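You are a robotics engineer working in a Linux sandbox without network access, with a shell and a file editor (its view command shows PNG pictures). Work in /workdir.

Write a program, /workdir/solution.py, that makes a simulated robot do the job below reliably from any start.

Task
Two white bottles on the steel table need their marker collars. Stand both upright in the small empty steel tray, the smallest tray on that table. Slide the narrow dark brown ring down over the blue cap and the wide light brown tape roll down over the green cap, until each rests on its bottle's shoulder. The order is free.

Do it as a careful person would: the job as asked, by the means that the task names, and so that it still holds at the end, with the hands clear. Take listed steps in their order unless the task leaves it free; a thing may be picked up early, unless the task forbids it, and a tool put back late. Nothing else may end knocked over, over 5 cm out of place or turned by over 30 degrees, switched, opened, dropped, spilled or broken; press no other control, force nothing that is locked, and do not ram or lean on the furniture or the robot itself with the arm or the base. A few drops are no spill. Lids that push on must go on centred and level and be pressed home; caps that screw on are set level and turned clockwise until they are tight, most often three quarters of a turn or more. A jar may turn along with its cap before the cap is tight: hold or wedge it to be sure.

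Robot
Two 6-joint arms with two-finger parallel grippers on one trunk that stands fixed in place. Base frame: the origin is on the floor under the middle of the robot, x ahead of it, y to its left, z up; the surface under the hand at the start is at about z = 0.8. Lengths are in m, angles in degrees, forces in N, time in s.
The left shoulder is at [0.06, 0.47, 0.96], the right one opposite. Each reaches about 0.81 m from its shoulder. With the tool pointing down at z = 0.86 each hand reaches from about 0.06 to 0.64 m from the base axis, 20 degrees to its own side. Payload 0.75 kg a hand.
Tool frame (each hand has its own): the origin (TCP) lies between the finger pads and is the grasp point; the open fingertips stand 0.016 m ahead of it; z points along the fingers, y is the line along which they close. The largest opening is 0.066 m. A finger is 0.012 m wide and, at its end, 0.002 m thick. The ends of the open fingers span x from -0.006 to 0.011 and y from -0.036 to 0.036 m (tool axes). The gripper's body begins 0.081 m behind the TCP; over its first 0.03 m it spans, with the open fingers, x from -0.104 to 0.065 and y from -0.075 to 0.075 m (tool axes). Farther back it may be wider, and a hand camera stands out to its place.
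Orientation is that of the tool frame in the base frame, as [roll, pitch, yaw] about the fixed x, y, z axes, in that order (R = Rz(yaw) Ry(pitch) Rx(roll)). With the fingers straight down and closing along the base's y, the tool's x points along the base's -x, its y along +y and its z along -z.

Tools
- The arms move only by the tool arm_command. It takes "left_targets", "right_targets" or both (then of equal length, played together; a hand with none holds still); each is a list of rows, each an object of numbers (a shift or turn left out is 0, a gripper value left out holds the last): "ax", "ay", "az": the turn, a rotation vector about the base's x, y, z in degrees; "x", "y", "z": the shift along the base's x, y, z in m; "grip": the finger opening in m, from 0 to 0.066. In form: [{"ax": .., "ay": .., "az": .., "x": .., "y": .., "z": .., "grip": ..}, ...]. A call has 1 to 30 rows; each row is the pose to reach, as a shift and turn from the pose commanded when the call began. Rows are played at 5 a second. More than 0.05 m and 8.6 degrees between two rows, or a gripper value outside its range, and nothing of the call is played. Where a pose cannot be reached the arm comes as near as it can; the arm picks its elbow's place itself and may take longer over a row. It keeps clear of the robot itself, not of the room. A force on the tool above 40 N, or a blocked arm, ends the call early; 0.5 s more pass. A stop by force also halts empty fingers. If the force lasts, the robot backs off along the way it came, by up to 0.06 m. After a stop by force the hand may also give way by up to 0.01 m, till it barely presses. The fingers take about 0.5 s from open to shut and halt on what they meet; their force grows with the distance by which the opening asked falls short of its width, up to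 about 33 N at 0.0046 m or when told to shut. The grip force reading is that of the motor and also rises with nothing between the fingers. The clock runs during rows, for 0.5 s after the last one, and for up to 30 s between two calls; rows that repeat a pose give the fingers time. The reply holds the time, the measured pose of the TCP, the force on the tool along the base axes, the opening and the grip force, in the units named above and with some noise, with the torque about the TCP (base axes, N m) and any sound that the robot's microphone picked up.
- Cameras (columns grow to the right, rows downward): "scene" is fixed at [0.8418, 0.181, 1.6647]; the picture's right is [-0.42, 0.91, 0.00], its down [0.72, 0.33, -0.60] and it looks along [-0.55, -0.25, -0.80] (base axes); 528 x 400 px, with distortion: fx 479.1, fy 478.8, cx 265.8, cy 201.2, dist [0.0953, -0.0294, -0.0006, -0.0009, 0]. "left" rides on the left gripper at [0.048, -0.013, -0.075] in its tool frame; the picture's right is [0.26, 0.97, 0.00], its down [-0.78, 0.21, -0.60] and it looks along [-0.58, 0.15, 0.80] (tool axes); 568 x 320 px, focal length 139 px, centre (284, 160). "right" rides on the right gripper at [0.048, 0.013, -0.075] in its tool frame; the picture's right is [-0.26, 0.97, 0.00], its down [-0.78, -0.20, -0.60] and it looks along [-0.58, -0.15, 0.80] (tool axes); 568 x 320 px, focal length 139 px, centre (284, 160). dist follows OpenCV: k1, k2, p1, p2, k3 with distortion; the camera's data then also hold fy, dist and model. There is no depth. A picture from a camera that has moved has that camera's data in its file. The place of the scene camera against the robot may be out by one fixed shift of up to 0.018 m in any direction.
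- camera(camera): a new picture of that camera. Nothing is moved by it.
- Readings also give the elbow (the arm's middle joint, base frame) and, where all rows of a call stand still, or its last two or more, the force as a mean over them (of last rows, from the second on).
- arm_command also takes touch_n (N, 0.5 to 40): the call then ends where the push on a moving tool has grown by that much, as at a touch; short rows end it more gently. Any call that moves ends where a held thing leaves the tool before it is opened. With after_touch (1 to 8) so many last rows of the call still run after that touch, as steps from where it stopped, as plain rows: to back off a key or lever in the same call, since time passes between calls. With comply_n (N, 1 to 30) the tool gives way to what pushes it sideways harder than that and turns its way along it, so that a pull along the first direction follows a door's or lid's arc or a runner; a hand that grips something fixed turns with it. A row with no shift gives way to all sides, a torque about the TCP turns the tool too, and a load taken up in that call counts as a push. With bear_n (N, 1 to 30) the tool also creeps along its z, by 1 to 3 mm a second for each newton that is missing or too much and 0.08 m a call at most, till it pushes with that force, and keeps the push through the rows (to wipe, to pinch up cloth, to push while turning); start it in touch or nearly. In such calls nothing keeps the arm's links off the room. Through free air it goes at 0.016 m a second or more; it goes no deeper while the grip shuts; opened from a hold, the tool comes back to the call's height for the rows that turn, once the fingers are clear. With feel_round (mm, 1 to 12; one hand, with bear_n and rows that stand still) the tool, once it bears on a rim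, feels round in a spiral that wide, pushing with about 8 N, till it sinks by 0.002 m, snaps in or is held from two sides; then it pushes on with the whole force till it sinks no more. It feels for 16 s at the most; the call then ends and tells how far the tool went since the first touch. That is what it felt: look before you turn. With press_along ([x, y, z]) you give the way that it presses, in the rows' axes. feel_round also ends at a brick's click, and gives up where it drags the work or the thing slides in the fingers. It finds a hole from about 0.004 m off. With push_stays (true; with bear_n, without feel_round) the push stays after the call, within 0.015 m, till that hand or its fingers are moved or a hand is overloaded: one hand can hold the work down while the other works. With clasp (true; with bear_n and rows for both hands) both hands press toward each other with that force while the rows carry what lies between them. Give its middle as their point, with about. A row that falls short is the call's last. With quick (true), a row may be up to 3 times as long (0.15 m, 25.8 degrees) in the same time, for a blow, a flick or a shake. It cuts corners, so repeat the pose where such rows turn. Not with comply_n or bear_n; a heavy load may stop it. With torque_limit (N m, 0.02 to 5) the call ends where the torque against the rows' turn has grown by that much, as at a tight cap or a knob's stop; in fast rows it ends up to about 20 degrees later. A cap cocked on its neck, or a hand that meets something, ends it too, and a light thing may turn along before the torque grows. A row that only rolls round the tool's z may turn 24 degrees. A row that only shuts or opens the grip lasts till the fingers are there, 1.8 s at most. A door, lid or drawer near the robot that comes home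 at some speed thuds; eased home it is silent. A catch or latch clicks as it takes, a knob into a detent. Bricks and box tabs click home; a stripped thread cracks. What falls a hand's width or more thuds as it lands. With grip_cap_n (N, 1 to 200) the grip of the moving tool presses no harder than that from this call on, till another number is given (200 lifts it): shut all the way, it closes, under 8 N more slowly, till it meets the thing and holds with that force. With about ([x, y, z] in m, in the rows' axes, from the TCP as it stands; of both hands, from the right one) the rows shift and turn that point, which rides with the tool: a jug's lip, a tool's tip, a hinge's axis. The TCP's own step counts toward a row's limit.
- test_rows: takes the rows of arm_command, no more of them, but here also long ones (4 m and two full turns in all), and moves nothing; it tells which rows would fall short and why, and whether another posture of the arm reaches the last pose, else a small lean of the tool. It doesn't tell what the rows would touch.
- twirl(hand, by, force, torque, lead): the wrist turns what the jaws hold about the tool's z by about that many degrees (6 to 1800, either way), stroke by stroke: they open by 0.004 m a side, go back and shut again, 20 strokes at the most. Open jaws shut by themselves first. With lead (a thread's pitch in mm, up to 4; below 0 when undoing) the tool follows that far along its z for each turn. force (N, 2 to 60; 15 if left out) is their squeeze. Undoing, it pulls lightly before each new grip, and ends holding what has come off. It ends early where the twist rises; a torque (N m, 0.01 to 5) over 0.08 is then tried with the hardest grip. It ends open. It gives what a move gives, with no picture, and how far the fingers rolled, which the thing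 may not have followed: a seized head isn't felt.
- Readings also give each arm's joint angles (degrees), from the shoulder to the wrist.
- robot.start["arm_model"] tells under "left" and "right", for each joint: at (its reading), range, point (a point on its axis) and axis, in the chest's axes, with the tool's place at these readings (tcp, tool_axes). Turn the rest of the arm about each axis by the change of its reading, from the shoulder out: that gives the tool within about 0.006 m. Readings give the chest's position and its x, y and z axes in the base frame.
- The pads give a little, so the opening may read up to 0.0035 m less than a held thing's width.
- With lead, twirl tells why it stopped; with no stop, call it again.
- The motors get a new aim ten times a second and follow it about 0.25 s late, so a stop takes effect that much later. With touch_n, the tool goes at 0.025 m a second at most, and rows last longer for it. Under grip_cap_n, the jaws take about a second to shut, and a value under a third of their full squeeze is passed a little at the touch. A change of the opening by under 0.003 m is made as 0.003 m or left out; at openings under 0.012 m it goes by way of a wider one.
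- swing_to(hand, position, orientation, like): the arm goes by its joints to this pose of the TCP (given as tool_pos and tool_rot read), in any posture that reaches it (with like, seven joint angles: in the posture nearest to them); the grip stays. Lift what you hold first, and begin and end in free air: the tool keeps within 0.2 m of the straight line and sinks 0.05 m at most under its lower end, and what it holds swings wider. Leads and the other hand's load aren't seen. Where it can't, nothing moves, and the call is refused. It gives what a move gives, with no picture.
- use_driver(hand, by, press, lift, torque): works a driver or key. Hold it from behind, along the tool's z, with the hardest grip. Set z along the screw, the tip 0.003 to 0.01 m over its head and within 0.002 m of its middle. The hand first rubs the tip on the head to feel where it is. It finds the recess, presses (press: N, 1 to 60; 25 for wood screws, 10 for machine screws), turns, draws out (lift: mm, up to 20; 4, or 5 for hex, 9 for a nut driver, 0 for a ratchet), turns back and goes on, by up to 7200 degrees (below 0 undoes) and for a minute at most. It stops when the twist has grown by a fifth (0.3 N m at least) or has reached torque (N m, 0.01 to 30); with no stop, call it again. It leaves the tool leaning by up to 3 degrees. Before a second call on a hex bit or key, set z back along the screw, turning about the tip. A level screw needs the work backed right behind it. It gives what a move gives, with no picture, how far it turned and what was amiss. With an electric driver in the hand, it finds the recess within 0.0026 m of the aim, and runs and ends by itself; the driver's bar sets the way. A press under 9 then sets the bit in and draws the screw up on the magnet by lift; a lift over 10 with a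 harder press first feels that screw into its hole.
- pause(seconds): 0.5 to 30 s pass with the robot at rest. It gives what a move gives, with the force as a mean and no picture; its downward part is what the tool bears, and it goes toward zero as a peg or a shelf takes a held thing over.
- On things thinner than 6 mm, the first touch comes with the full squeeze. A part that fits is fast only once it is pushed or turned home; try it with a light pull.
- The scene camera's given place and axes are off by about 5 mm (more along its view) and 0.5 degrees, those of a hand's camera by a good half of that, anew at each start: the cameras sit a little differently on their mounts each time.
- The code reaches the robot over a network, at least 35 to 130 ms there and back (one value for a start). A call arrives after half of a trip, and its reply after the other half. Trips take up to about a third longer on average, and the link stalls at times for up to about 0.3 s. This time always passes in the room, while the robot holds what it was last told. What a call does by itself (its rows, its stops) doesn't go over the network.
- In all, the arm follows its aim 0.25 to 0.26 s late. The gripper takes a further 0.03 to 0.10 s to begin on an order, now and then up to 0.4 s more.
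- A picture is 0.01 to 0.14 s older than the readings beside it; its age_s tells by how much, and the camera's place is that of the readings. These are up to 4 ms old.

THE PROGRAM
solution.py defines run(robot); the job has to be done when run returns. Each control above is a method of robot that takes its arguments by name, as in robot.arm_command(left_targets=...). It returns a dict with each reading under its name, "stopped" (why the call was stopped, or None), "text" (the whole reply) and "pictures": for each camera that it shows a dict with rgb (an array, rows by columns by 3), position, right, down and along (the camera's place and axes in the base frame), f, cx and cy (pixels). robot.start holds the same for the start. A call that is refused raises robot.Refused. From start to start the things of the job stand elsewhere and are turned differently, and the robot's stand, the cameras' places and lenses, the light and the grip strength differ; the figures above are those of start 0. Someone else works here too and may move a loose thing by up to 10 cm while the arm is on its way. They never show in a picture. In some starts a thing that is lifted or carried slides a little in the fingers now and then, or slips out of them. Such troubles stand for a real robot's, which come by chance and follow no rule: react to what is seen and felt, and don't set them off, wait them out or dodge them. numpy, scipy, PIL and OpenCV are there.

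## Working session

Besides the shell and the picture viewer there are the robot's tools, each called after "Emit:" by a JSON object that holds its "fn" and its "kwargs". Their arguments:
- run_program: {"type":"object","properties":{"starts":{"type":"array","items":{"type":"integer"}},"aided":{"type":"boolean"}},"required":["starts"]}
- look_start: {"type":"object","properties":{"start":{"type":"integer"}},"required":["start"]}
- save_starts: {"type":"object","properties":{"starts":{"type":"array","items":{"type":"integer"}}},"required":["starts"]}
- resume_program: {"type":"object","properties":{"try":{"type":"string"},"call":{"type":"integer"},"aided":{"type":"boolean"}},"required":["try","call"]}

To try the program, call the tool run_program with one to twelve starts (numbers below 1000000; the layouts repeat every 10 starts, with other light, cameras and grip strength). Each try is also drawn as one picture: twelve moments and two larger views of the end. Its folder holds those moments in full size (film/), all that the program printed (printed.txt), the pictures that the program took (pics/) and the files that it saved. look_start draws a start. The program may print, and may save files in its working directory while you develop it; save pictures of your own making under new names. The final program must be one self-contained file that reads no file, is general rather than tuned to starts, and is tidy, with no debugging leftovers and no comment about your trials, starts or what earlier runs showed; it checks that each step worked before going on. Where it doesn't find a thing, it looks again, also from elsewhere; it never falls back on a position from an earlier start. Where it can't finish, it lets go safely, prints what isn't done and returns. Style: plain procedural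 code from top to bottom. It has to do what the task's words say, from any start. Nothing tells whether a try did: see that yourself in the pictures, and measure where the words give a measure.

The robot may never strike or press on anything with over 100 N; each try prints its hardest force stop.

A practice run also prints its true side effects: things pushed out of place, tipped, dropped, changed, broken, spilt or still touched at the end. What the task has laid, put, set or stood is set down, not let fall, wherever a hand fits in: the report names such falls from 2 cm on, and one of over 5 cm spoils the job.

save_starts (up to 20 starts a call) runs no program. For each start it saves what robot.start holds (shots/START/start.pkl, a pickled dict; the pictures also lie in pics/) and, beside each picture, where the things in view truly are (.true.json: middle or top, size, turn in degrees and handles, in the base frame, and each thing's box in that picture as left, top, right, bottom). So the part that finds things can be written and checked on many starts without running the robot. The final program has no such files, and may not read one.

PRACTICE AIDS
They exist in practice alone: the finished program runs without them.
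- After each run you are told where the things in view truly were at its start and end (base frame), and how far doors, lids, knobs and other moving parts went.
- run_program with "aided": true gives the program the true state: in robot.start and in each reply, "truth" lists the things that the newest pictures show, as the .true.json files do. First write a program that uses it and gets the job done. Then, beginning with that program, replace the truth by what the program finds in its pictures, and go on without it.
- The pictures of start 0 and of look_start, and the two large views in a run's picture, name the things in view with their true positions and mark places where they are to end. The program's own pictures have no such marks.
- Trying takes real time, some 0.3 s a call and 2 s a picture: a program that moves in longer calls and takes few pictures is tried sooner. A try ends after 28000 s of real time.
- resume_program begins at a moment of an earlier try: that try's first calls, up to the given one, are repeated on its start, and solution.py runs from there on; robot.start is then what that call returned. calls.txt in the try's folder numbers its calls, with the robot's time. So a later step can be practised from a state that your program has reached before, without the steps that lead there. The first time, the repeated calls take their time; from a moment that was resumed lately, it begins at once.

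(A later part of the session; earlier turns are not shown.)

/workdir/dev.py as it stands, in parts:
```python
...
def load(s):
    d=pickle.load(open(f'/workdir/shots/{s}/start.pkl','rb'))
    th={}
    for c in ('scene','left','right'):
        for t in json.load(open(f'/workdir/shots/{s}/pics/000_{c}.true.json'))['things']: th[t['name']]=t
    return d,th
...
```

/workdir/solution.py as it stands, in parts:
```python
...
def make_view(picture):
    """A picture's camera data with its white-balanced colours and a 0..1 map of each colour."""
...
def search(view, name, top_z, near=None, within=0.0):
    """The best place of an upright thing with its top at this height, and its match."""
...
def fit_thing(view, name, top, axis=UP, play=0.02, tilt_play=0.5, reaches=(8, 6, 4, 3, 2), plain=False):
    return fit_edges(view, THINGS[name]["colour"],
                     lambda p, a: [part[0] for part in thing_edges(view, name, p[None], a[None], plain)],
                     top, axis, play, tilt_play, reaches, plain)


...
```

```bash
cd /workdir && sed -n 830,1250p solution.py
```

```text
    return TABLE_Z + below + 0.02 + THINGS[name]["height"]


def beside_cap(name, side, frame):
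    """From above a cap to where a held ring leaves it in plain view."""
    return side * (THINGS[name]["radius"] + 0.036) * unit(flat(frame[:, 1]))


def way_in(frame, axis):
    """The side from which the fingers come to a thing."""
    return way_out(frame) if axis[2] == 1.0 else -frame[:, 2]


def jaws_across(frame, axis):
    """These tool axes, rolled the shorter way till the jaws close square to an axis."""
    across = np.cross(frame[:, 2], axis)
    across = unit(across * np.sign(across @ frame[:, 1]) + 0.05 * frame[:, 1])
    return np.column_stack([np.cross(across, frame[:, 2]), across, frame[:, 2]])


def raising(grasp, last_frame, top, axis):
    """Tool poses that raise a thing about its lowest edge: a ring turns with the hand, a bottle swivels in it."""
    thing, frame, poses = THINGS[grasp["name"]], last_frame, []
    edge = top - thing["height"] * axis + thing["body"] * unit(np.cross(axis, np.cross(axis, UP)))
    for part in np.linspace(1, 0, int(np.ceil(angle_between(axis, UP) / 16)) + 1):
        lift = turn_onto(axis, UP, part)
        frame = turn_onto(UP, lift @ axis) @ last_frame if thing["bore"] else jaws_across(frame, lift @ axis)
        poses.insert(0, (edge + lift @ (top - edge) - grasp_offset(grasp, frame, lift @ axis), frame))
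    return poses


def clearance(state, points, apart_from):
    """How far each point lies from the tray's rim, the robot's base and the known things."""
    outside = np.abs(tray_coordinates(state, points)[:, :2]) - TRAY_HALF + 0.01
    gaps = [np.maximum(np.abs(outside.max(axis=1)) - 0.01, points[:, 2] - TABLE_Z - TRAY_RIM),
            np.maximum(points[:, 0] - BASE_FRONT, points[:, 2] - BASE_TOP)]
    for name in set(state["axes"]) - {"tray", apart_from}:
        thing, offsets = THINGS[name], points - place_of(state, name)
        along = offsets @ state["axes"][name]
        radial = np.sqrt(np.abs(np.sum(offsets ** 2, axis=1) - along ** 2))
        gaps += [np.maximum.reduce([radial - radius, along + drop, -along - thing["height"]])
                 for radius, drop in ((thing["radius"], 0.0), (thing["body"], 0.035))]
    return np.min(gaps, axis=0)


def strain(state, hand, tcp, frame, name):
    """How awkward a pose is: stretched, cramped, with a straight or rolled wrist, or close to other things."""
    angles, twists = posture(hand, tcp, frame)
    reach = tcp - HAND_LENGTH * frame[:, 2] - SHOULDERS[hand]
    finger = np.vstack(FINGER_PARTS) + [0, approach_opening(name, tcp) / 2, 0]
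    points = tcp + np.vstack([GRIPPER_BODY, finger, finger * [1, -1, 1]]) @ frame.T
    gaps = np.minimum(clearance(state, points, name), points[:, 2] - TABLE_Z)
    weight, stretch = THINGS[name]["weight"], np.linalg.norm(reach)
    excess = [(stretch - 0.53) / 0.012,
              (stretch - 0.577 + 0.0055 * weight) / 0.003,
              (0.19 - np.linalg.norm(flat(reach))) / 0.02,
              (26 + 1.8 * weight * ramp(stretch, 0.5, 0.55) - angles[3]) / 3,
              (angles[3] - 112) / 3,
              (angle_between(twists[2, :3], twists[3, :3]) - 50) / 25,
              (angle_between(twists[3, :3], frame[:, 1]) - 100) / 15,
              (abs(frame[2, 1]) - 0.15) / 0.15,
              (0.03 - gaps[:len(GRIPPER_BODY)].min()) / 0.006,
              (0.015 - gaps[len(GRIPPER_BODY):].min()) / 0.004 * (not on_a_bottle(name, tcp))]
    return np.sum(np.maximum(excess, 0) ** 2)


def best_pose_above(state, grasp, top, axis=UP):
    """The least cost at which a grasp takes or leaves a thing here, and the tool's pose with the thing lifted."""
    name, reach = grasp["name"], top - SHOULDERS[grasp["hand"]]
    tilted, outward = axis[2] < 1.0, np.degrees(np.arctan2(reach[1], reach[0]))
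    swings = np.arange(-90, 91, 15)
    if tilted:
        swings = np.arange(-180, 180, 15) + (np.degrees(np.arctan2(axis[1], axis[0])) - outward) % 15
    best = (np.inf, None)
    for swing in sorted(swings, key=abs):
        frame = tool_frame(outward + swing, grasp["lean"])
        cost = turning = (swing / (150 if tilted else 50)) ** 2
        if cost >= min(best[0], MAX_STRAIN):
            break
        poses = raising(grasp, frame, top, axis)
        hand_over_body = np.array([frame[:, 2], -poses[0][1] @ unit(CAMERA_PLACE)]) @ axis - [0.25, 0.55]
        cost = turning = turning + np.sum(np.maximum(hand_over_body / 0.04, 0) ** 2)
        above = at_height(poses[-1][0], carry_height(name) - grasp_offset(grasp, frame, UP)[2])
        hover = poses[0][0] + HOVER * way_in(poses[0][1], axis)
        stations = [(above, frame), (hover, poses[0][1])] + poses
        if tilted:
            stations.append((at_height(hover, TRAVEL_Z), poses[0][1]))
        if on_a_bottle(name, top):
            stations.append((above + beside_cap(name, grasp["side"], frame), frame))
        for station in stations:
            if cost < min(best[0], MAX_STRAIN):
                cost = max(cost, turning + strain(state, grasp["hand"], *station, name))
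        if cost < min(best[0], MAX_STRAIN):
            best = (cost, (above, frame))
    return best


def passage(state, hand, first, last, name):
    """The highest strain on the straight way between two poses of the tool."""
    way = Rotation.from_matrix(last[1] @ first[1].T).as_rotvec(degrees=True)
    return max(strain(state, hand, first[0] + part * (last[0] - first[0]), turn(part * way) @ first[1], name)
               for part in np.linspace(0.2, 0.8, 5))


def plan_grasp(state, name, top, axis, goal):
    """The hand, lean and side of a ring with which a thing in this pose is best brought to a goal."""
    poses = [(top, axis)]
    if name in COLLARS and axis[2] < 0.3:
        poses.append((top - RING_HEIGHT * axis, -axis))
    best = dict(cost=np.inf)
    for hand, camera_side in zip(HANDS, (-1, 1)):
        sides, steepest, scale = ((camera_side, -camera_side), 45, 15) if name in COLLARS else ((0,), 65, 30)
        for side, lean, pose in product(sides, range(10, steepest + 1, 5), poses):
            grasp = dict(name=name, hand=hand, side=side, lean=lean, pose=pose)
            cost, ends = ((lean - 15) / scale) ** 2 + (side == -camera_side), []
            for end in ((goal, UP), pose):
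                if cost < best["cost"]:
                    extra, above = best_pose_above(state, grasp, *end)
                    cost, ends = cost + extra, ends + [above]
            if cost < best["cost"]:
                cost += passage(state, hand, *ends, name)
            if cost < best["cost"]:
                best = dict(grasp, cost=cost, frame=ends[1][1])
    return best


def goal_of(state, name):
    """Where a thing's top is to end: a ring's on its bottle, a bottle's in the tray, with room for its collar."""
    if name in COLLARS:
        return seat_of(state, name)
    along, across = turn([0, 0, state["tray_yaw"]]).T[:2]
    middle = at_height(place_of(state, "tray"), TABLE_Z + TRAY_FLOOR + THINGS[name]["height"])
    along, across = along * np.sign(along[1]), -across * np.sign(across[0])
    places = np.array([middle + a * along + b * across for a in (0.07, -0.07, 0.08, -0.08) for b in (0.036, -0.036)])
    costs = np.linalg.norm(places - places[0 if name == "blue" else 2], axis=1)
    for other in set(state["axes"]) - {"tray", name}:
        if in_tray(state, place_of(state, other)):
            costs += 20 * np.maximum(0.125 - np.linalg.norm(flat(places - place_of(state, other)), axis=1), 0)
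    return places[costs.argmin()]


def free_places(state, name, near):
    """Places on the table where a thing can stand well clear of all else, the nearest first."""
    places = np.array([(x, y, TABLE_Z + 0.02) for x in state["table_from"] + np.arange(0.03, 0.2, 0.03)
                       for y in np.arange(-0.39, 0.4, 0.03)])
    places = places[clearance(state, places, name) > THINGS[name]["body"] + 0.035]
    places = [at_height(place, TABLE_Z + THINGS[name]["height"]) for place in places if not in_tray(state, place)]
    return sorted(places, key=lambda place: np.linalg.norm(flat(place - near)))


def choose_grasp(state, name):
    """A grasp to bring a thing to its goal or else to a stopover, from where another grasp does."""
    top, axis, goal = place_of(state, name), state["axes"][name], goal_of(state, name)
    best = dict(plan_grasp(state, name, top, axis, goal), stopover=None)
    between = np.array([state["table_from"], 0.0, 0.0])
    for place in free_places(state, name, between)[:6:2] + free_places(state, name, top)[:1]:
        if best["cost"] > 12 and not (upright(state, name) and np.linalg.norm(place - top) < 0.05):
            grasp = dict(plan_grasp(state, name, top, axis, place), stopover=place)
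            grasp["cost"] += 10 + plan_grasp(state, name, place, UP, goal)["cost"]
            best = min(best, grasp, key=lambda option: option["cost"])
    if not np.isfinite(best["cost"]):
        raise RuntimeError("no hand can take it")
    return best


def way_round(state, hand, frame, source, goal):
    """A place to pass, if any is needed, so that a carried bottle keeps clear of the other things."""
    name = state[hand]["holds"]
    foot = cylinder(-THINGS[name]["height"] * UP, UP, THINGS[name]["body"] + 0.03, 0.0)
    best = (np.inf, [])
    for shift in sorted(np.linspace(-0.2, 0.2, 11), key=abs):
        for part in (0.5, 0.25, 0.75, 0.0, 1.0):
            via = source + part * (goal - source) + shift * unit(np.cross(goal - source, UP))
            cost = 20 * abs(shift) + strain(state, hand, via - frame @ state[hand]["offset"], frame, name) / 3
            for end in (source, goal):
                swept = (np.linspace(via, end, 20)[:, None] + foot).reshape(-1, 3)
                overlap = np.maximum(-clearance(state, swept, name), 0).reshape(20, -1).max(axis=1)
                cost += np.mean((overlap / 0.001) ** 2) * np.linalg.norm(via - end)
            if cost < best[0]:
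                best = (cost, [via] if abs(shift) > 0.01 else [])
    return best[1]


# ---------------------------------------------------------------- handling

def held_top(state, hand):
    tcp, frame = true_pose(state, hand)
    return tcp + frame @ state[hand]["offset"]


def held_tilt(state, hand, frame):
    return angle_between(frame @ state[hand]["axis"], UP)


def look_at_held(state, hand):
    """Measure how the held thing lies in the fingers; the view, with that thing marked as hiding."""
    arm, view = state[hand], look(state, hand)
    thing = THINGS[arm["holds"]]
    tcp, frame = true_pose(state, hand)
    from_tool = dict(view, position=(view["position"] - tcp) @ frame, axes=view["axes"] @ frame)
    offset, axis, share = fit_held(from_tool, arm["holds"], arm["offset"], arm["axis"])
    if share > 0.3:
        arm.update(offset=offset, axis=axis)
    hide(view, cylinder(held_top(state, hand), frame @ arm["axis"], thing["body"], thing["height"]))
    return view


def bring(state, hand, top, frame, step):
    """Move the top of the held thing to a place."""
    move(state, hand, top - frame @ state[hand]["offset"], frame, step)


def close_in(state, grasp):
    """Bring the open fingers round a thing in steps, each checked by the hand's camera."""
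    name, hand = grasp["name"], grasp["hand"]
    top, axis = grasp["pose"]
    if not upright(state, name):
        set_place(state, name, top, 0.01, axis)
    frame = raising(grasp, grasp["frame"], top, axis)[0][1]
    offset, out, width = grasp_offset(grasp, frame, axis), way_in(frame, axis), approach_opening(name, top)
    hover = top - offset + HOVER * out
    if hover[2] < TRAVEL_Z - 0.015:
        move(state, hand, at_height(hover, TRAVEL_Z), frame, 0.04)
    for height, step, within, tolerance in APPROACH:
        for _ in range(3):
            move(state, hand, place_of(state, name) - offset + height * out, frame, step, width)
            if not (spot if upright(state, name) else follow)(state, look(state, hand), name, within):
                raise RuntimeError("it is no longer where it was")
            miss = np.linalg.norm(place_of(state, name) - offset + height * out - true_pose(state, hand)[0])
            if miss < tolerance:
                break
        if miss > 2 * tolerance:
            raise RuntimeError("the fingers could not be lined up with it")


def pick_up(state, grasp):
    """Grip a thing, raise it upright if it has fallen, and lift it."""
    name, hand = grasp["name"], grasp["hand"]
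    close_in(state, grasp)
    swivels = name not in COLLARS and not upright(state, name)
    set_grip(state, hand, 0.0, SWIVEL_GRIP if swivels else FULL_GRIP)
    if not grips(state, hand, name):
        set_grip(state, hand, approach_opening(name, place_of(state, name)))
        raise RuntimeError("the fingers missed it")
    frame = grasp["frame"]
    state[hand].update(holds=name, offset=grasp_offset(grasp, frame, UP) @ frame, axis=UP @ frame)
    if swivels:
        for pose in raising(grasp, frame, place_of(state, name), grasp["pose"][1])[1:]:
            move(state, hand, *pose, 0.01)
        set_grip(state, hand, 0.0)
    elif upright(state, name):
        frame = true_pose(state, hand)[1]
    bring(state, hand, at_height(held_top(state, hand), carry_height(name)), frame, 0.018)
    look_at_held(state, hand)


def levelled(state, hand, frame, tops):
    """These tool axes, turned to hold the thing at these places as level as the arm allows, and their cost."""
    arm, options = state[hand], []
    for part in np.linspace(0, 0.9, 7):
        turned = turn_onto(frame @ arm["axis"], UP, part) @ frame
        cost = max(strain(state, hand, top - turned @ arm["offset"], turned, arm["holds"]) for top in tops)
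        options.append((turned, cost + (held_tilt(state, hand, turned) / 2) ** 2))
    return min(options, key=lambda option: option[1])


def carry(state, grasp, goal, beside=False):
    """Carry the held thing to above a goal, or beside that, as level as the arm allows; the tool's axes there."""
    name, hand = grasp["name"], grasp["hand"]
    above = at_height(goal, carry_height(name))
    planned = best_pose_above(state, grasp, goal)[1]
    if planned is None:
        raise RuntimeError("its place is out of reach")
    options = []
    for swing in (0, -15, 15, -30, 30):
        swung = turn(swing * UP) @ planned[1]
        stop = above + beside * beside_cap(name, grasp["side"], swung)
        frame, cost = levelled(state, hand, swung, (goal, above, stop))
        options.append((cost + (swing / 15) ** 2, stop, frame))
    _, stop, frame = min(options, key=lambda option: option[0])
    if name not in COLLARS:
        for place in way_round(state, hand, frame, at_height(held_top(state, hand), above[2]), above):
            bring(state, hand, place, frame, 0.012)
    bring(state, hand, stop, frame, 0.02 if name in COLLARS else 0.012)
    return frame


def let_go(state, hand, height):
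    """Open the fingers just clear of the thing, draw them out and see that it stays."""
    name, state[hand]["holds"] = state[hand]["holds"], None
    set_place(state, name, at_height(held_top(state, hand), height), 0.01)
    tcp, frame = true_pose(state, hand)
    set_grip(state, hand, wall(name) + 0.009 if name in COLLARS else OPEN)
    move(state, hand, tcp + 0.06 * way_out(frame), frame, 0.012)
    if not spot(state, look(state, hand), name, 0.03):
        raise RuntimeError("it did not stay as it was put")


def stand_down(state, grasp, place=None):
    """Stand the held thing at a place on the table or else at its place in the tray."""
    name, hand = grasp["name"], grasp["hand"]
    for tilt_limit in (6, 10, 18, 18):
        frame = carry(state, grasp, goal_of(state, name) if place is None else place)
        look_at_held(state, hand)
        spot_tray(state, look(state, "scene"))
        goal = goal_of(state, name) if place is None else place
        if np.linalg.norm(flat(goal - held_top(state, hand))) < 0.015 and held_tilt(state, hand, frame) < tilt_limit:
            break
    else:
        raise RuntimeError("it could not be brought over its place")
    bring(state, hand, goal + 0.012 * UP, frame, 0.01)
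    bring(state, hand, goal - 0.005 * UP, frame, 0.006)
    look_at_held(state, hand)
    if held_top(state, hand)[2] > goal[2] + 0.015:
        raise RuntimeError("it came to rest on something")
    let_go(state, hand, goal[2])


def slide_on(state, grasp):
    """Hold the ring beside its cap, measure both, and lower it level and in checked steps onto the shoulder."""
    name, hand = grasp["name"], grasp["hand"]
    tilt_limit = 7 + state["failures"][name]
    for _ in range(4):
        frame = carry(state, grasp, goal_of(state, name), True)
        expected = goal_of(state, name)
        if not spot(state, look_at_held(state, hand), COLLARS[name], 0.05):
            spot(state, look(state, "scene"), COLLARS[name], 0.12)
            continue
        goal = goal_of(state, name)
        if np.linalg.norm(goal - expected) > 0.015 or held_tilt(state, hand, frame) > tilt_limit:
            continue
        bring(state, hand, at_height(goal, carry_height(name)), frame, 0.015)
        for height in (RING_HEIGHT + 0.012, 0.025, -0.004):
            frame = levelled(state, hand, frame, (goal + height * UP, goal))[0]
            bring(state, hand, goal + height * UP, frame, 0.008)
            look_at_held(state, hand)
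            caught = held_top(state, hand)[2] > goal[2] + max(height, 0) + 0.01 and height < RING_HEIGHT
            if caught or held_tilt(state, hand, frame) > tilt_limit + 2:
                break
        else:
            let_go(state, hand, goal[2])
            return
        bring(state, hand, at_height(goal, carry_height(name)), frame, 0.012)
    raise RuntimeError("it could not be lined up with the cap")


def give_way(state, grasp):
    """Set down what the hand still holds, at a free place or else right below, and park the hand."""
    name, hand = grasp["name"], grasp["hand"]
    for attempt in range(5):
        try:
            if state[hand]["holds"]:
                top, frame = held_top(state, hand), true_pose(state, hand)[1]
                places = free_places(state, name, top)[:30:3]
                if places and attempt < 2:
                    bring(state, hand, at_height(top, carry_height(name)), frame, 0.012)
                    stand_down(state, grasp, min(places, key=lambda place: best_pose_above(state, grasp, place)[0]))
                else:
                    with suppress(RuntimeError):
                        bring(state, hand, at_height(top, standing_height(state, name, top)), frame, 0.006)
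                    if state[hand]["holds"]:
                        let_go(state, hand, standing_height(state, name, top))
            park(state, hand)
            return
        except (RuntimeError, state["robot"].Refused) as trouble:
            print(f"While clearing the {hand} hand: {trouble}.")
    raise RuntimeError(f"the {hand} hand cannot be parked")


def handle(state, name):
    """One go at bringing a thing to its goal, or to a stopover on the way there."""
    grasp = None
    try:
        grasp = choose_grasp(state, name)
        pick_up(state, grasp)
        if grasp["stopover"] is None and name in COLLARS:
            slide_on(state, grasp)
        else:
            stand_down(state, grasp, grasp["stopover"])
        if grasp["stopover"] is None:
            state["done"].add(name)
    except (RuntimeError, state["robot"].Refused) as trouble:
        print(f"The {THINGS[name]['title']}: {trouble}.")
        state["failures"][name] += 1
        state["doubted"].add(name)
    if grasp:
        give_way(state, grasp)


def work(state):
    """Look at the table and handle the next thing, till nothing more can be done."""
    for hand in HANDS:
        park(state, hand)
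        look(state, hand)
    for rounds_left in range(MAX_ROUNDS, -1, -1):
        found = survey(state)
        ready = [name for name in ("green", "blue", "wide", "narrow")
                 if name in found - state["done"] and state["failures"][name] < MAX_FAILURES
                 and (COLLARS[name] in state["done"] if name in COLLARS else "tray" in found)]
        if not ready or not rounds_left:
            return
        if state["table_from"] is None:
            state["table_from"] = min(place_of(state, name)[0] for name in found)
        handle(state, min(ready, key=lambda name: state["failures"][name] // 3))


def run(robot):
    state = dict(robot=robot, reading=robot.start, axes={}, tray_yaw=0.0, table_from=None, done=set(), doubted=set(),
                 failures=dict.fromkeys(THINGS, 0), mean=np.zeros(33),
                 cov=np.diag(np.r_[JOINT_ERRORS, JOINT_ERRORS, SCENE_ERRORS, np.ones(15)] ** 2))
    for hand in HANDS:
        state[hand] = dict(play=np.zeros(4), load=0.0, holds=None, mount=None)
    try:
        work(state)
    except (RuntimeError, robot.Refused) as trouble:
        print(f"Giving up: {trouble}.")
    undone = [THINGS[name]["title"] for name in THINGS if name not in state["done"]]
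    print("Not done: " + ", ".join(undone) + "." if undone else "Both bottles stand in the tray with their collars on.")
```

```bash
cd /workdir && ls runs/039_start31117 runs/039_start31117/pics | head -60; head -50 runs/039_start31117/calls.txt | cut -c1-200; cat tl.py; cat wrap.py
```

```text
runs/039_start31117:
calls.txt
film
film.png
pics
printed.txt
solution.py

runs/039_start31117/pics:
000_left.json
000_left.png
000_right.json
000_right.png
000_scene.json
000_scene.png
002_left.json
002_left.png
004_right.json
004_right.png
005_scene.json
005_scene.png
008_right.json
008_right.png
012_scene.json
012_scene.png
013_scene.json
013_scene.png
015_right.json
015_right.png
017_scene.json
017_scene.png
021_right.json
021_right.png
024_scene.json
024_scene.png
025_scene.json
025_scene.png
027_right.json
027_right.png
029_scene.json
029_scene.png
032_right.json
032_right.png
036_scene.json
036_scene.png
037_scene.json
037_scene.png
039_right.json
039_right.png
041_scene.json
041_scene.png
044_left.json
044_left.png
046_left.json
046_left.png
048_left.json
048_left.png
054_scene.json
054_scene.png
055_scene.json
1 1.4 s arm_command
2 1.4 s camera
3 2.8 s arm_command
4 2.9 s camera
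5 3.0 s camera
6 5.3 s arm_command
7 6.3 s arm_command
8 6.3 s camera
9 7.4 s arm_command
10 8.9 s arm_command
11 9.0 s camera
12 9.5 s camera
13 12.0 s arm_command
14 12.0 s camera
15 13.4 s arm_command
16 13.5 s camera
17 17.5 s arm_command
18 18.5 s arm_command
19 18.5 s camera
20 19.6 s arm_command
21 21.3 s arm_command
22 21.3 s camera
23 21.7 s camera
24 24.3 s arm_command
25 24.3 s camera
26 26.1 s arm_command
27 26.2 s camera
28 30.0 s arm_command
29 31.0 s arm_command
30 31.0 s camera
31 32.0 s arm_command
32 33.8 s arm_command
33 33.8 s camera
34 34.4 s camera
35 37.3 s arm_command
36 37.4 s camera
37 39.0 s arm_command
38 39.0 s camera
39 44.9 s arm_command
40 44.9 s camera
41 46.5 s arm_command
42 46.6 s camera
43 48.0 s arm_command
44 48.0 s camera
45 49.6 s arm_command
46 51.7 s arm_command
47 52.6 s arm_command
48 55.2 s arm_command
49 55.2 s camera
50 55.7 s camera
import sys,cv2,numpy as np
k=float(sys.argv[1]); c=int(sys.argv[2]); ims=[]
for f in sys.argv[3:]:
    im=cv2.imread(f); im=cv2.resize(im,None,fx=k,fy=k,interpolation=cv2.INTER_CUBIC)
    cv2.putText(im,f.split('/')[1][9:]+' '+f.split('/')[-1][:-4],(5,18),0,0.6,(0,255,255),2); ims.append(im)
h=max(i.shape[0] for i in ims); w=max(i.shape[1] for i in ims)
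o=np.zeros((h*-(-len(ims)//c),w*c,3),np.uint8)
for n,i in enumerate(ims): o[n//c*h:n//c*h+i.shape[0],n%c*w:n%c*w+i.shape[1]]=i
cv2.imwrite('v/z.png',o)


import pickle as _pk, sys as _sys, traceback as _tb
_NAMES={'saline bottle':'blue','peptone bottle':'green','nearly spent tape roll':'narrow','spare tape roll':'wide','steel freezing tray':'tray'}
np.set_printoptions(precision=3, suppress=True, linewidth=200)
_run=run
class _Proxy:
    def __init__(s,r): s.r=r; s.log=[('start',{},r.start)]; s.start=r.start; s.Refused=r.Refused; s.last={}; s.tr(r.start)
    def tr(s,r):
        for t in r.get('truth') or []:
            n=_NAMES.get(t['name'])
            if n:
                v=np.r_[t['centre'],t.get('tilt',0)/1000]
                if n not in s.last or np.abs(v-s.last[n]).max()>0.0015: print('      TRUE',n,t['centre'],'tilt',t.get('tilt'),'yaw',t['yaw']); s.last[n]=v
    def sab(s,k,kw):
        if not _SAB or k!='arm_command' or s.start['time']>1: return
        if 'plan' not in s.__dict__:
            g=np.random.default_rng(int(s.start['pictures']['scene']['rgb'].sum())+_SEED); s.plan={str(g.choice(c)):g.uniform(lo,hi) for c,lo,hi in _SAB}
        h='left' if 'left_targets' in kw else 'right'; n=_ST[0][h]['holds'] if _ST else None; rows=kw[h+'_targets']
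        if n in s.plan and np.hypot(rows[-1].get('x',0),rows[-1].get('y',0))>0.06:
            if s.plan[n]>1: s.plan[n]-=1; return
            i=int(s.plan.pop(n)*len(rows)); rows=[dict(x) for x in (rows+[rows[-1]]*3)[:i+3]]; rows[i]['grip']=min(wall(n)+.02,.066)
            s.r.arm_command(**{h+'_targets':rows}); print('SABOTAGE',n)
            return dict(s.r.arm_command(**{h+'_targets':[{'grip':0.0}]}),stopped='dropped')
    def __getattr__(s,k):
        def f(**kw):
            r=s.sab(k,kw) or getattr(s.r,k)(**kw); s.log.append((k,kw,r))
            if k=='arm_command':
                h='left' if 'left_targets' in kw else 'right'
                print('#%d %s t=%.0f n=%d'%(len(s.log)-1,h[0],r['time'],len(kw[h+'_targets'])),r[h+'_tool_pos'],'F%.0f'%np.linalg.norm(r[h+'_wrist_force']),'w',r[h+'_grip_width'],(r['stopped'] or '')[:150],*[l for l in r['text'].split('\n') if 'sound' in l or 'heard' in l])
            elif k=='camera': print('#%d cam %s'%(len(s.log)-1,kw['camera']))
            else: print('#%d %s'%(len(s.log)-1,k))
            s.tr(r); return r
        return f
def run(robot):
    o=_sys.stdout; _sys.stdout=open('out.txt','w'); p=_Proxy(robot)
    try: _run(p)
    except Exception: print('CRASH',_tb.format_exc())
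    finally:
        _sys.stdout.close(); _sys.stdout=o; _pk.dump(p.log,open('log.pkl','wb')); _pk.dump(_POSES,open('poses.pkl','wb')); _pk.dump(_STATES,open('states.pkl','wb'))
    print(''.join(l[:110].rstrip()+'\n' for l in open('out.txt') if 'TROUBLE' in l or 'CRASH' in l or 'stopped' in l or 'Not done' in l)[:600])
_survey=survey
def survey(state):
    if state['robot'].start['time']>1 and not state['axes']:
        state['doubted']|=set(_DOUBT); look(state,'scene')
        for n in ('blue','green'):
            c=state['robot'].last[n]
            if abs(c[2]-.804-THINGS[n]['height']/2)<.002: set_place(state,n,c[:3]+[0,0,THINGS[n]['height']/2],.003); state['done'].add(n)
    _ST[:]=[state]; f=_survey(state); _STATES.append((len(state['robot'].log),_cp.deepcopy({k:v for k,v in state.items() if k not in('robot','reading')}))); return f
_DOUBT=['green','blue','wide','narrow']
import copy as _cp
_ST=[]; _POSES=[]; _STATES=[]; _fp=find_pose
def find_pose(views,name,*a):
    p=_ST[0]['robot']; _POSES.append(dict(name=name,i=len(p.log),true=p.last.get(name),views=[dict(camera=v['camera'],position=v['position'],axes=v['axes'],clear=np.packbits(v['clear']>0),pic=[r['pictures'][v['camera']] for k,kw,r in p.log if kw.get('camera')==v['camera']][-1]) for v in views]))
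    return _fp(views,name,*a)
_SEED=0
_SAB=[]
```

View /workdir/runs/039_start31117/film.png

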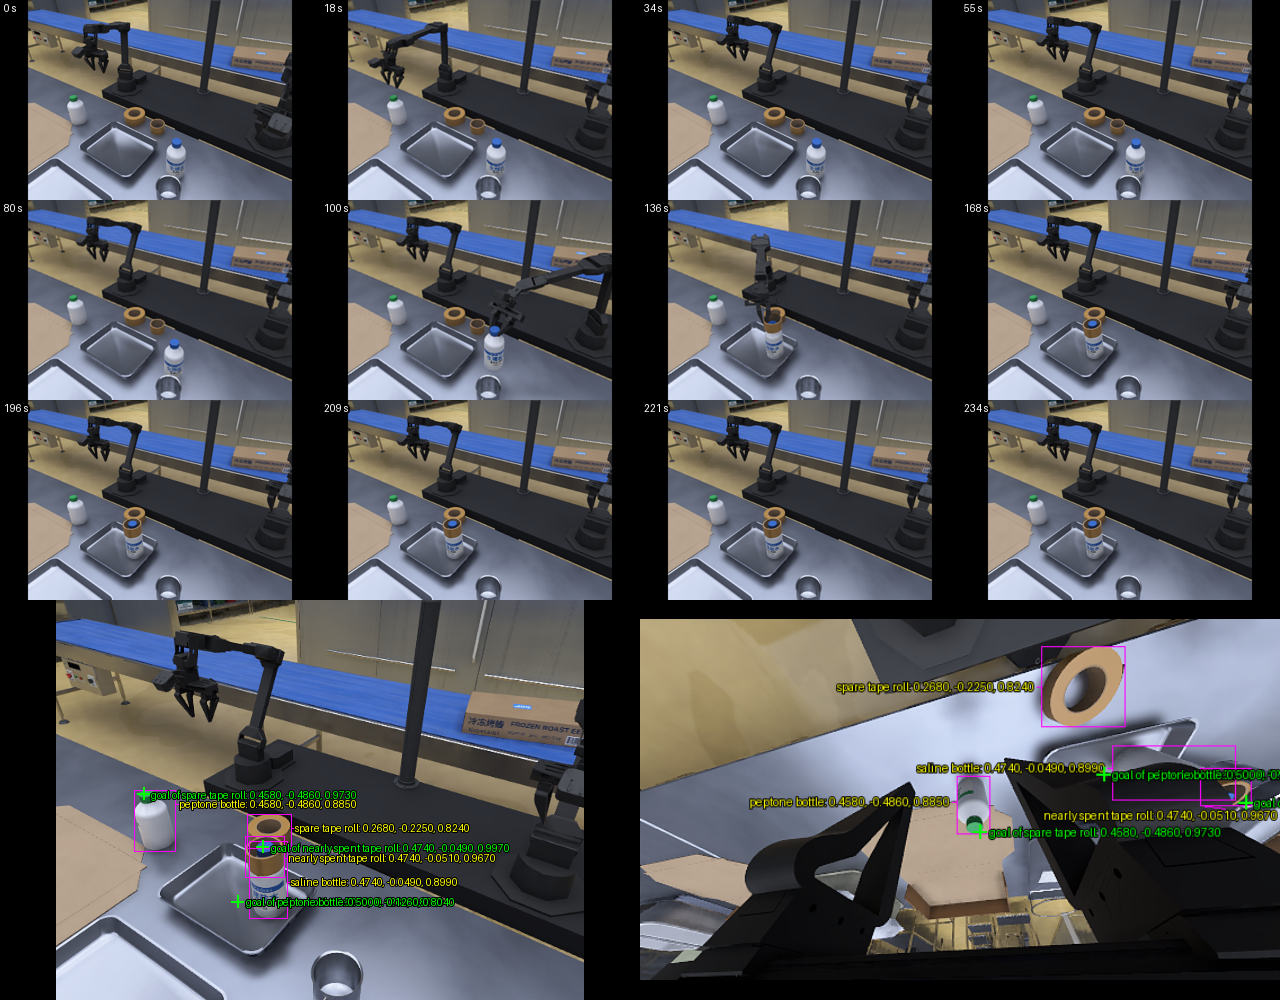

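```bash
cd /workdir && d=runs/039_start31117/pics; python tl.py 1.4 2 $d/008_right.png $d/015_right.png $d/021_right.png $d/032_right.png; cat $d/008_right.json
```

```text
{"position": [0.3654, -0.467, 1.1047], "right": [0.2754, 0.9589, 0.0671], "down": [0.5868, -0.2229, 0.7784], "along": [0.7614, -0.175, -0.6242], "f": 138.6, "cx": 284.0, "cy": 160.0, "age_s": 0.025}
```

View /workdir/v/z.png

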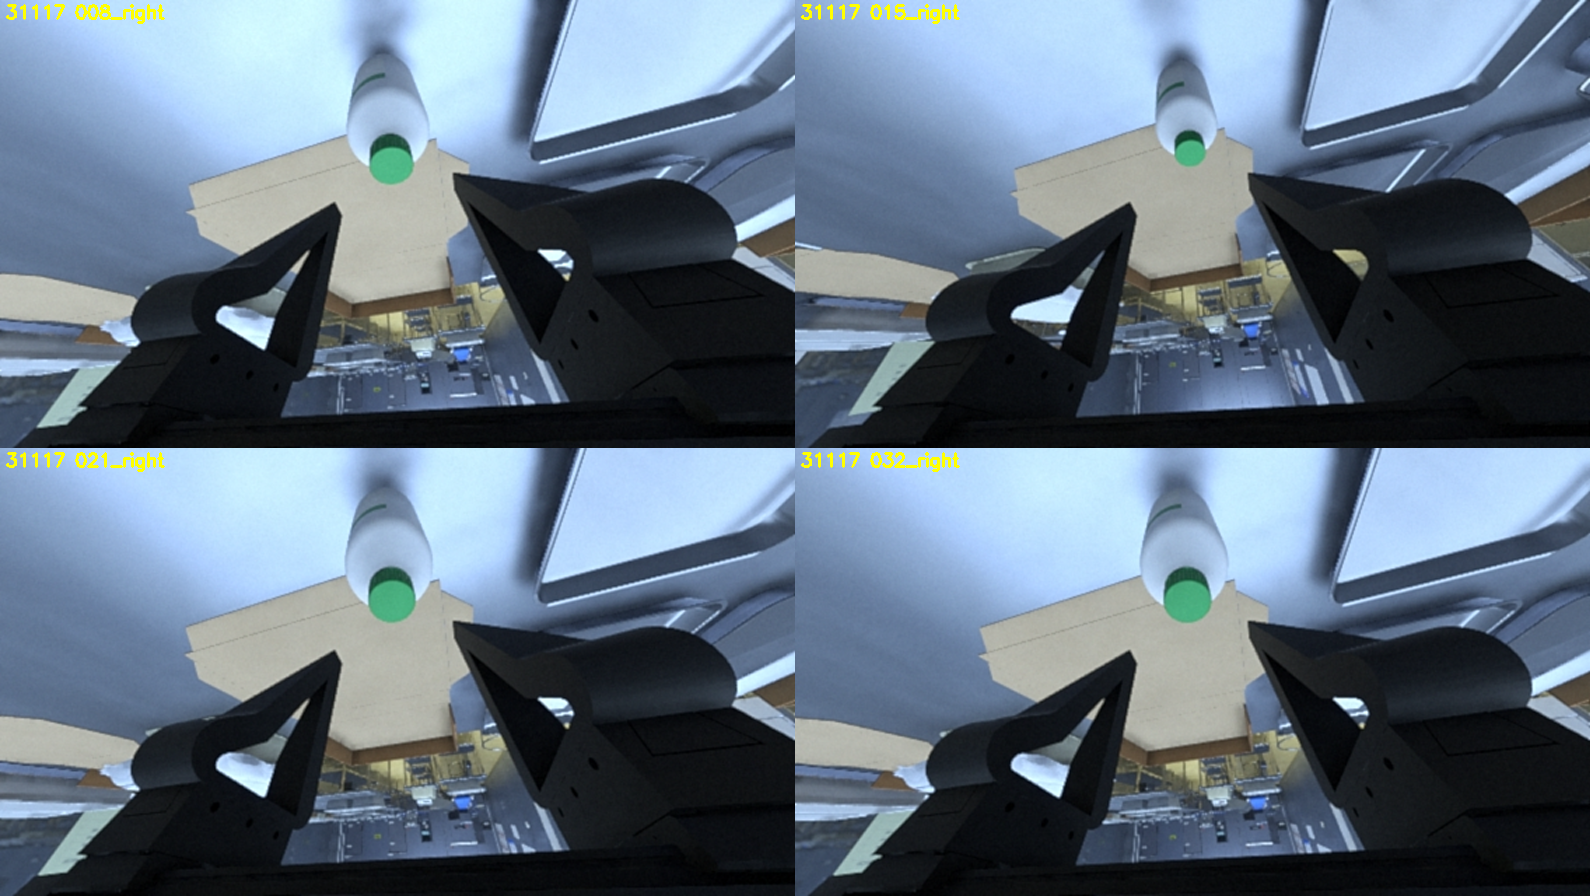

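```bash
cd /workdir && export OMP_NUM_THREADS=1 OPENBLAS_NUM_THREADS=1; cat > an40.py <<'E'
import json,cv2,numpy as np,sys
import solution as S
np.set_printoptions(precision=3,suppress=True)
def pic(f):
    p=json.load(open(f+'.json')); p['rgb']=cv2.imread(f+'.png')[...,::-1].copy(); return p
d='runs/039_start31117/pics/'
ims=[]
for n in ('008_right','015_right','021_right','032_right'):
    p=pic(d+n); v=S.make_view(p)
    near=np.array([0.458,-0.486,0.97])
    top,score=S.search(v,'green',0.97,near,0.05)
    print(n,top,score)
    if top is not None:
        for g in (top,near):
            print('  ',S.fit_thing(v,'green',g,S.UP,0.03,3))
    print('  raw',p['rgb'][118,280],p['rgb'][100,280],'bal',v['rgb'][118,280],v['rgb'][100,280],'gain',v['rgb'][60,100]/p['rgb'][60,100])
    ims.append(np.hstack([np.clip(v['rgb'][...,::-1],0,255)[20:180,200:360],np.dstack([v['green']*255]*3)[20:180,200:360]]))
cv2.imwrite('v/z.png',cv2.resize(np.vstack([np.hstack(ims[:2]),np.hstack(ims[2:])]).astype(np.uint8),None,fx=2,fy=2))
E
python an40.py
```

```text
008_right [ 0.46 -0.49  0.97] 0.9217092
   (array([ 0.491, -0.498,  0.928]), array([ 0.016, -0.004,  1.   ]), np.float64(0.6447368421052632))
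   (array([ 0.491, -0.497,  0.928]), array([ 0.015, -0.003,  1.   ]), np.float64(0.631578947368421))
  raw [ 80 186 137] [33 76 59] bal [ 76.669 179.946 144.374] [30.719 72.49  61.245] gain [0.976 0.972 1.056]
015_right [ 0.455 -0.49   0.97 ] 0.97959185
   (array([ 0.462, -0.491,  0.961]), array([-0.01 , -0.002,  1.   ]), np.float64(0.9868421052631579))
   (array([ 0.462, -0.491,  0.961]), array([-0.009, -0.005,  1.   ]), np.float64(0.9605263157894737))
  raw [107 174 136] [ 48 122  87] bal [112.298 170.174 141.728] [ 47.241 117.672  87.731] gain [1.014 0.977 1.027]
021_right [ 0.46 -0.49  0.97] 0.95391226
   (array([ 0.486, -0.496,  0.932]), array([ 0.013, -0.002,  1.   ]), np.float64(0.618421052631579))
   (array([ 0.486, -0.496,  0.932]), array([ 0.012, -0.001,  1.   ]), np.float64(0.6052631578947368))
  raw [ 77 181 133] [ 71 172 124] bal [ 74.275 174.394 139.831] [ 68.569 166.65  131.369] gain [0.983 0.972 1.059]
032_right [ 0.46 -0.49  0.97] 0.9487694
   (array([ 0.485, -0.495,  0.933]), array([ 0.013, -0.003,  1.   ]), np.float64(0.631578947368421))
   (array([ 0.462, -0.49 ,  0.963]), array([-0.003,  0.003,  1.   ]), np.float64(0.5657894736842105))
  raw [ 73 174 129] [ 72 172 126] bal [ 71.652 170.262 136.643] [ 69.358 166.    131.541] gain [0.97  0.968 1.054]
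```

View /workdir/v/z.png

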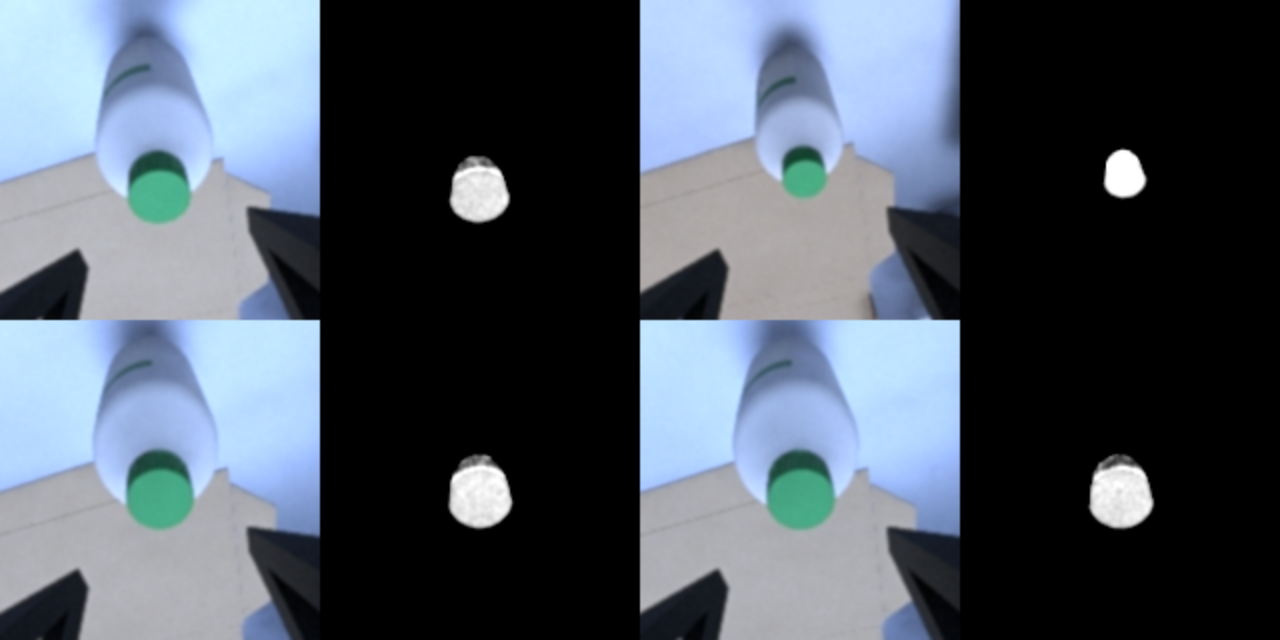

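```bash
cd /workdir && ls; ls shots | wc -l; ls runs | wc -l; ls runs/*/log.pkl | wc -l; du -sh runs; for f in an3[0-9].py; do echo "== $f"; head -c 900 $f; done | head -150
```

```text
__pycache__
an1.py
an10.py
an11.py
an12.py
an2.py
an20.py
an21.py
an22.py
an23.py
an24.py
an25.py
an3.py
an4.py
an40.py
an5.py
an6.py
an7.py
an8.py
an9.py
col_held.py
dev.py
e.py
e_lv.py
e_sp.py
ed1.py
exp_base.py
final_v1.py
final_v2.py
force.pkl
g1.txt
g2.txt
g3.txt
g4.txt
grab.py
grab2.py
hd1.py
hd2.py
hd3.py
hd4.py
held.pkl
helds
kin.py
mk.sh
pics
pics.py
replay.py
runs
sab.sh
sh.sh
shots
solution.py
sp1.py
sp2.pkl
sp2.py
spots
src
src_v2
src_v3
src_v4
src_v5
start0
t_cap.py
t_fit.py
t_h2.py
t_h3.py
t_hand.py
t_held.py
t_plan.py
t_pose.py
t_pose2.py
t_prof.py
t_prof2.py
t_scene.py
t_show.py
t_slide.py
t_tray.py
t_why.py
tl.py
v
wrap.py
140
175
139
8.1G	runs
== an3[0-9].pyhead: cannot open 'an3[0-9].py' for reading: No such file or directory
```

```bash
cd /workdir && for f in sp1.py sp2.py e_sp.py replay.py hd1.py hd4.py t_scene.py; do echo "== $f"; cat $f | cut -c1-220; done; ls spots | wc -l; du -sh spots helds; ls runs | cut -d_ -f1 | uniq -c | awk '{printf "%s:%s ",$2,$1}'; df -h . | tail -1
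```

```text
== sp1.py
import sys
from dev import *
exec(src())
def mk(c):
    v=make_view(c['pic']); v.update(position=c['position'],axes=c['axes'],clear=np.unpackbits(c['clear']).reshape(v['light'].shape).astype(np.float32)); return v
def draw(c,v,top,axis,plain=False,k=3):
    im=cv2.resize(np.clip(c['pic']['rgb'][:,:,::-1]*1.8,0,255).astype(np.uint8),None,fx=k,fy=k,interpolation=cv2.INTER_CUBIC)
    e=[p[0] for p in thing_edges(v,c['name'],top[None],axis[None],plain)]
    n,o,t,vis=find_edges(v,THINGS[c['name']]['colour'],e,4,plain)
    for p,nn,oo,tt,vv in zip(project(v,e[0]),n,o,t,vis):
        cv2.circle(im,tuple(((p+.5)*k).astype(int).tolist()),2,(255,0,0) if not vv else (0,255,0) if tt>.3 and abs(oo)<1.2 else (0,255,255) if tt>.3 else (0,0,255),-1)
    return im
if __name__=='__main__':
    C=pickle.load(open('spots/033_start8666.pkl','rb')); ims=[]
    for c in C[-4:-2]:
        v=mk(c); top,score=search(v,c['name'],c['near'][2],c['near'],c['within']); t,a,sh=fit_thing(v,c['name'],top,UP,0.03,3)
        print(c['near']*1000,top*1000,t*1000,score,sh,c['tcp'][0]*1000,v['position']*1000)
        ims+=[draw(c,v,t,a)[:700,250:1050],cv2.resize(cv2.cvtColor((v['brown']*255).astype(np.uint8),cv2.COLOR_GRAY2BGR),None,fx=3,fy=3)[:700,250:1050]]
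    cv2.imwrite('v/z.png',tile(ims,2))
== sp2.py
from sp1 import *
R=[]
for f in sorted(glob.glob('spots/*.pkl')):
    for c in pickle.load(open(f,'rb')):
        v=mk(c); n=c['name']; top,score=search(v,n,c['near'][2],c['near'],c['within'])
        if score<0.3: print(f,c['i'],n,c['within'],'low score %.2f'%score); continue
        fits=[fit_thing(v,n,t,UP,0.03,3,re) for re in ((8,6,4,3,2),(16,12,8,6,4,3,2)) for t in (top,c['near'])]
        R.append((f[6:-4],c['i'],n,c['within'],score,fits,c['near']))
pickle.dump(R,open('sp2.pkl','wb'))
for n in THINGS:
    for w in (0.05,0.025,0.015):
        a=[r for r in R if r[2]==n and r[3]==w]; s=np.array([[f[2] for f in r[5]] for r in a])
        print(n,w,len(a),'score min %.2f'%min(r[4] for r in a),' | '.join(' '.join('%.2f'%x for x in np.percentile(s[:,k].max(axis=1),[0,5,50])) for k in ([0],[0,1],[2],[2,3],[0,3],[0,1,2,3])))
for r in R:
    b=max(r[5],key=lambda f:f[2])
    if np.linalg.norm(b[0]-r[5][0][0])>0.003: print(r[:4],'%.2f'%r[4],' | '.join('%.2f %s'%(f[2],np.round((f[0]-r[6])*1000)) for f in r[5]))
== e_sp.py
from ed1 import *
f='d_look.py'
sub(f,'''        top, axis, share = fit_thing(view, name, top, UP, 0.03, 3)
''','''        fits = [fit_thing(view, name, guess, UP, 0.03, 3) for guess in (top, near)]
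        top, axis, share = max(fits, key=lambda fit: fit[2])
''')
sub(f,'int(score > 0.6)','int(score > 0.9)')
sub(f,'''        if score + share > 1.8 and (in_tray(state, top) or not on_a_bottle(name, top)):
            set_place(state, name, top, 0.05, axis)
            if angle_between(axis, UP) < 10:
''','''        standing = angle_between(axis, UP) < 10
        if score + share > (1.8 if standing else 2.1) and (in_tray(state, top) or not on_a_bottle(name, top)):
            set_place(state, name, top, 0.05, axis)
            if standing:
''')
== replay.py
"""Replay a logged run through given source; hooks can be installed in the namespace."""
import pickle,io,contextlib,numpy as np
from dev import src
class End(BaseException): pass
class Fake:
    class Refused(Exception): pass
    def __init__(s,L): s.L=L; s.i=0; s.start=L[0][2]
    def __getattr__(s,k):
        def f(**kw):
            s.i+=1
            if s.i>=len(s.L) or s.L[s.i][0]!=k or set(kw)!=set(s.L[s.i][1]) or kw.get('camera')!=s.L[s.i][1].get('camera'): raise End()
            return s.L[s.i][2]
        return f
def replay(d,hook):
    L=pickle.load(open(d+'/log.pkl','rb')); S={}
    code=open(d+'/solution.py').read().split('import pickle as _pk')[0]
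    exec(code,S); r=Fake(L); hook(S,r)
    with contextlib.redirect_stdout(io.StringIO()):
        try: S['run'](r)
        except End: pass
    return r.i,len(L)
== hd1.py
from sp1 import *
ims=[]
for a in sys.argv[1:]:
    r,ii=a.split(':')
    for c in pickle.load(open(f'helds/{r}.pkl','rb')):
        if str(c['i']) in ii.split(','):
            v=mk(c); t,ax,sh=fit_held(v,c['name'],c['top'],c['axis']); v=dict(v,brown=v['warm'])
            print(c['i'],c['top']*1000,t*1000,sh,c['frame']@ax*57,c['true']['tilt'],c['width'])
            p=project(v,t-ax*0.02)*3; x=int(np.clip(p[0]-380,0,1704-760))
            ims+=[draw(c,v,t,ax,True)[:640,x:x+760]]
cv2.imwrite('v/z.png',tile(ims,2))
== hd4.py
from sp1 import *
from multiprocessing import Pool
def one(f):
    out=[]; prev=None
    for c in pickle.load(open(f,'rb')):
        if c['name'] not in sys.argv[1].split(','): continue
        v=mk(c); v['clear'][:]=1; hide_fingers(v,np.zeros(3),np.eye(3),c['width'])
        if prev is None or not np.allclose(prev['res'][0],c['top']): cur=(c['top'],c['axis'])
        r=fit_held(v,c['name'],*cur); prev=c
        if r[2]>0.3: cur=r[:2]
        if c['true']:
            T=c['true'].get('tilt',0); out.append((f[6:-4],c['i'],c['name'],T,angle_between(c['frame']@c['res'][1],UP)-T,angle_between(c['frame']@cur[1],UP)-T,c['res'][2],r[2],1000*np.linalg.norm(cur[0]-c['res'][0]),angl
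    return out
R=sum(Pool(2).map(one,sorted(glob.glob('helds/*.pkl'))),[])
for n in THINGS:
    a=np.array([r[3:] for r in R if r[2]==n])
    if len(a): print(n,len(a),'tilt err old',np.percentile(abs(a[:,1]),[50,90,99,100]),'new',np.percentile(abs(a[:,2]),[50,90,99,100]),'share old',100*np.percentile(a[:,3],[0,5,50]),'new',100*np.percentile(a[:,4],[0,5,50
for r in R:
    if max(abs(r[4]),abs(r[5]))>3 or r[8]>3 or r[9]>4: print(*r[:4],'err old %.0f new %.0f share %.2f %.2f moved %.0f mm %.0f deg'%r[4:])
== t_scene.py
from dev import *
exec(src())
import time
E={n:[] for n in NAMES}
for s in range(60):
    d,th=load(s); v=make_view(d['pictures']['scene']); line=''; bad=False
    for n in NAMES:
        t=ttop(th,n); p,sc=search(v,n,t[2])
        if p is None: line+=' %s none'%n; bad=True; continue
        q,a,sh=fit_thing(v,n,p,play=[.02,.02,1e-4],reaches=(3,2,2))
        e=(q-t)*1000; line+=' | %s %.2f %.2f %s'%(n,sc,sh,e[:2]); E[n].append(np.r_[e[:2],sc,sh])
        bad|=np.linalg.norm(e)>30 or sc<0.6 or sh<0.5
    if bad: print(s,line)
for n in E:
    e=np.array(E[n]); e=e[np.hypot(e[:,0],e[:,1])<50]; print(n,len(e),e.mean(0)[:2],e.std(0)[:2],np.percentile(e[:,2:],[5,50],axis=0).T*100)
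54
439M	spots
571M	helds
002:1 003:4 004:1 007:5 008:1 009:1 010:12 011:2 012:1 013:12 014:1 015:8 016:12 017:12 018:12 019:12 020:1 021:1 022:1 023:1 024:1 025:1 026:1 027:1 028:8 029:12 030:4 031:12 032:12 033:2 038:8 039:12 /dev/vda        252G   11G   71G  14% /
```

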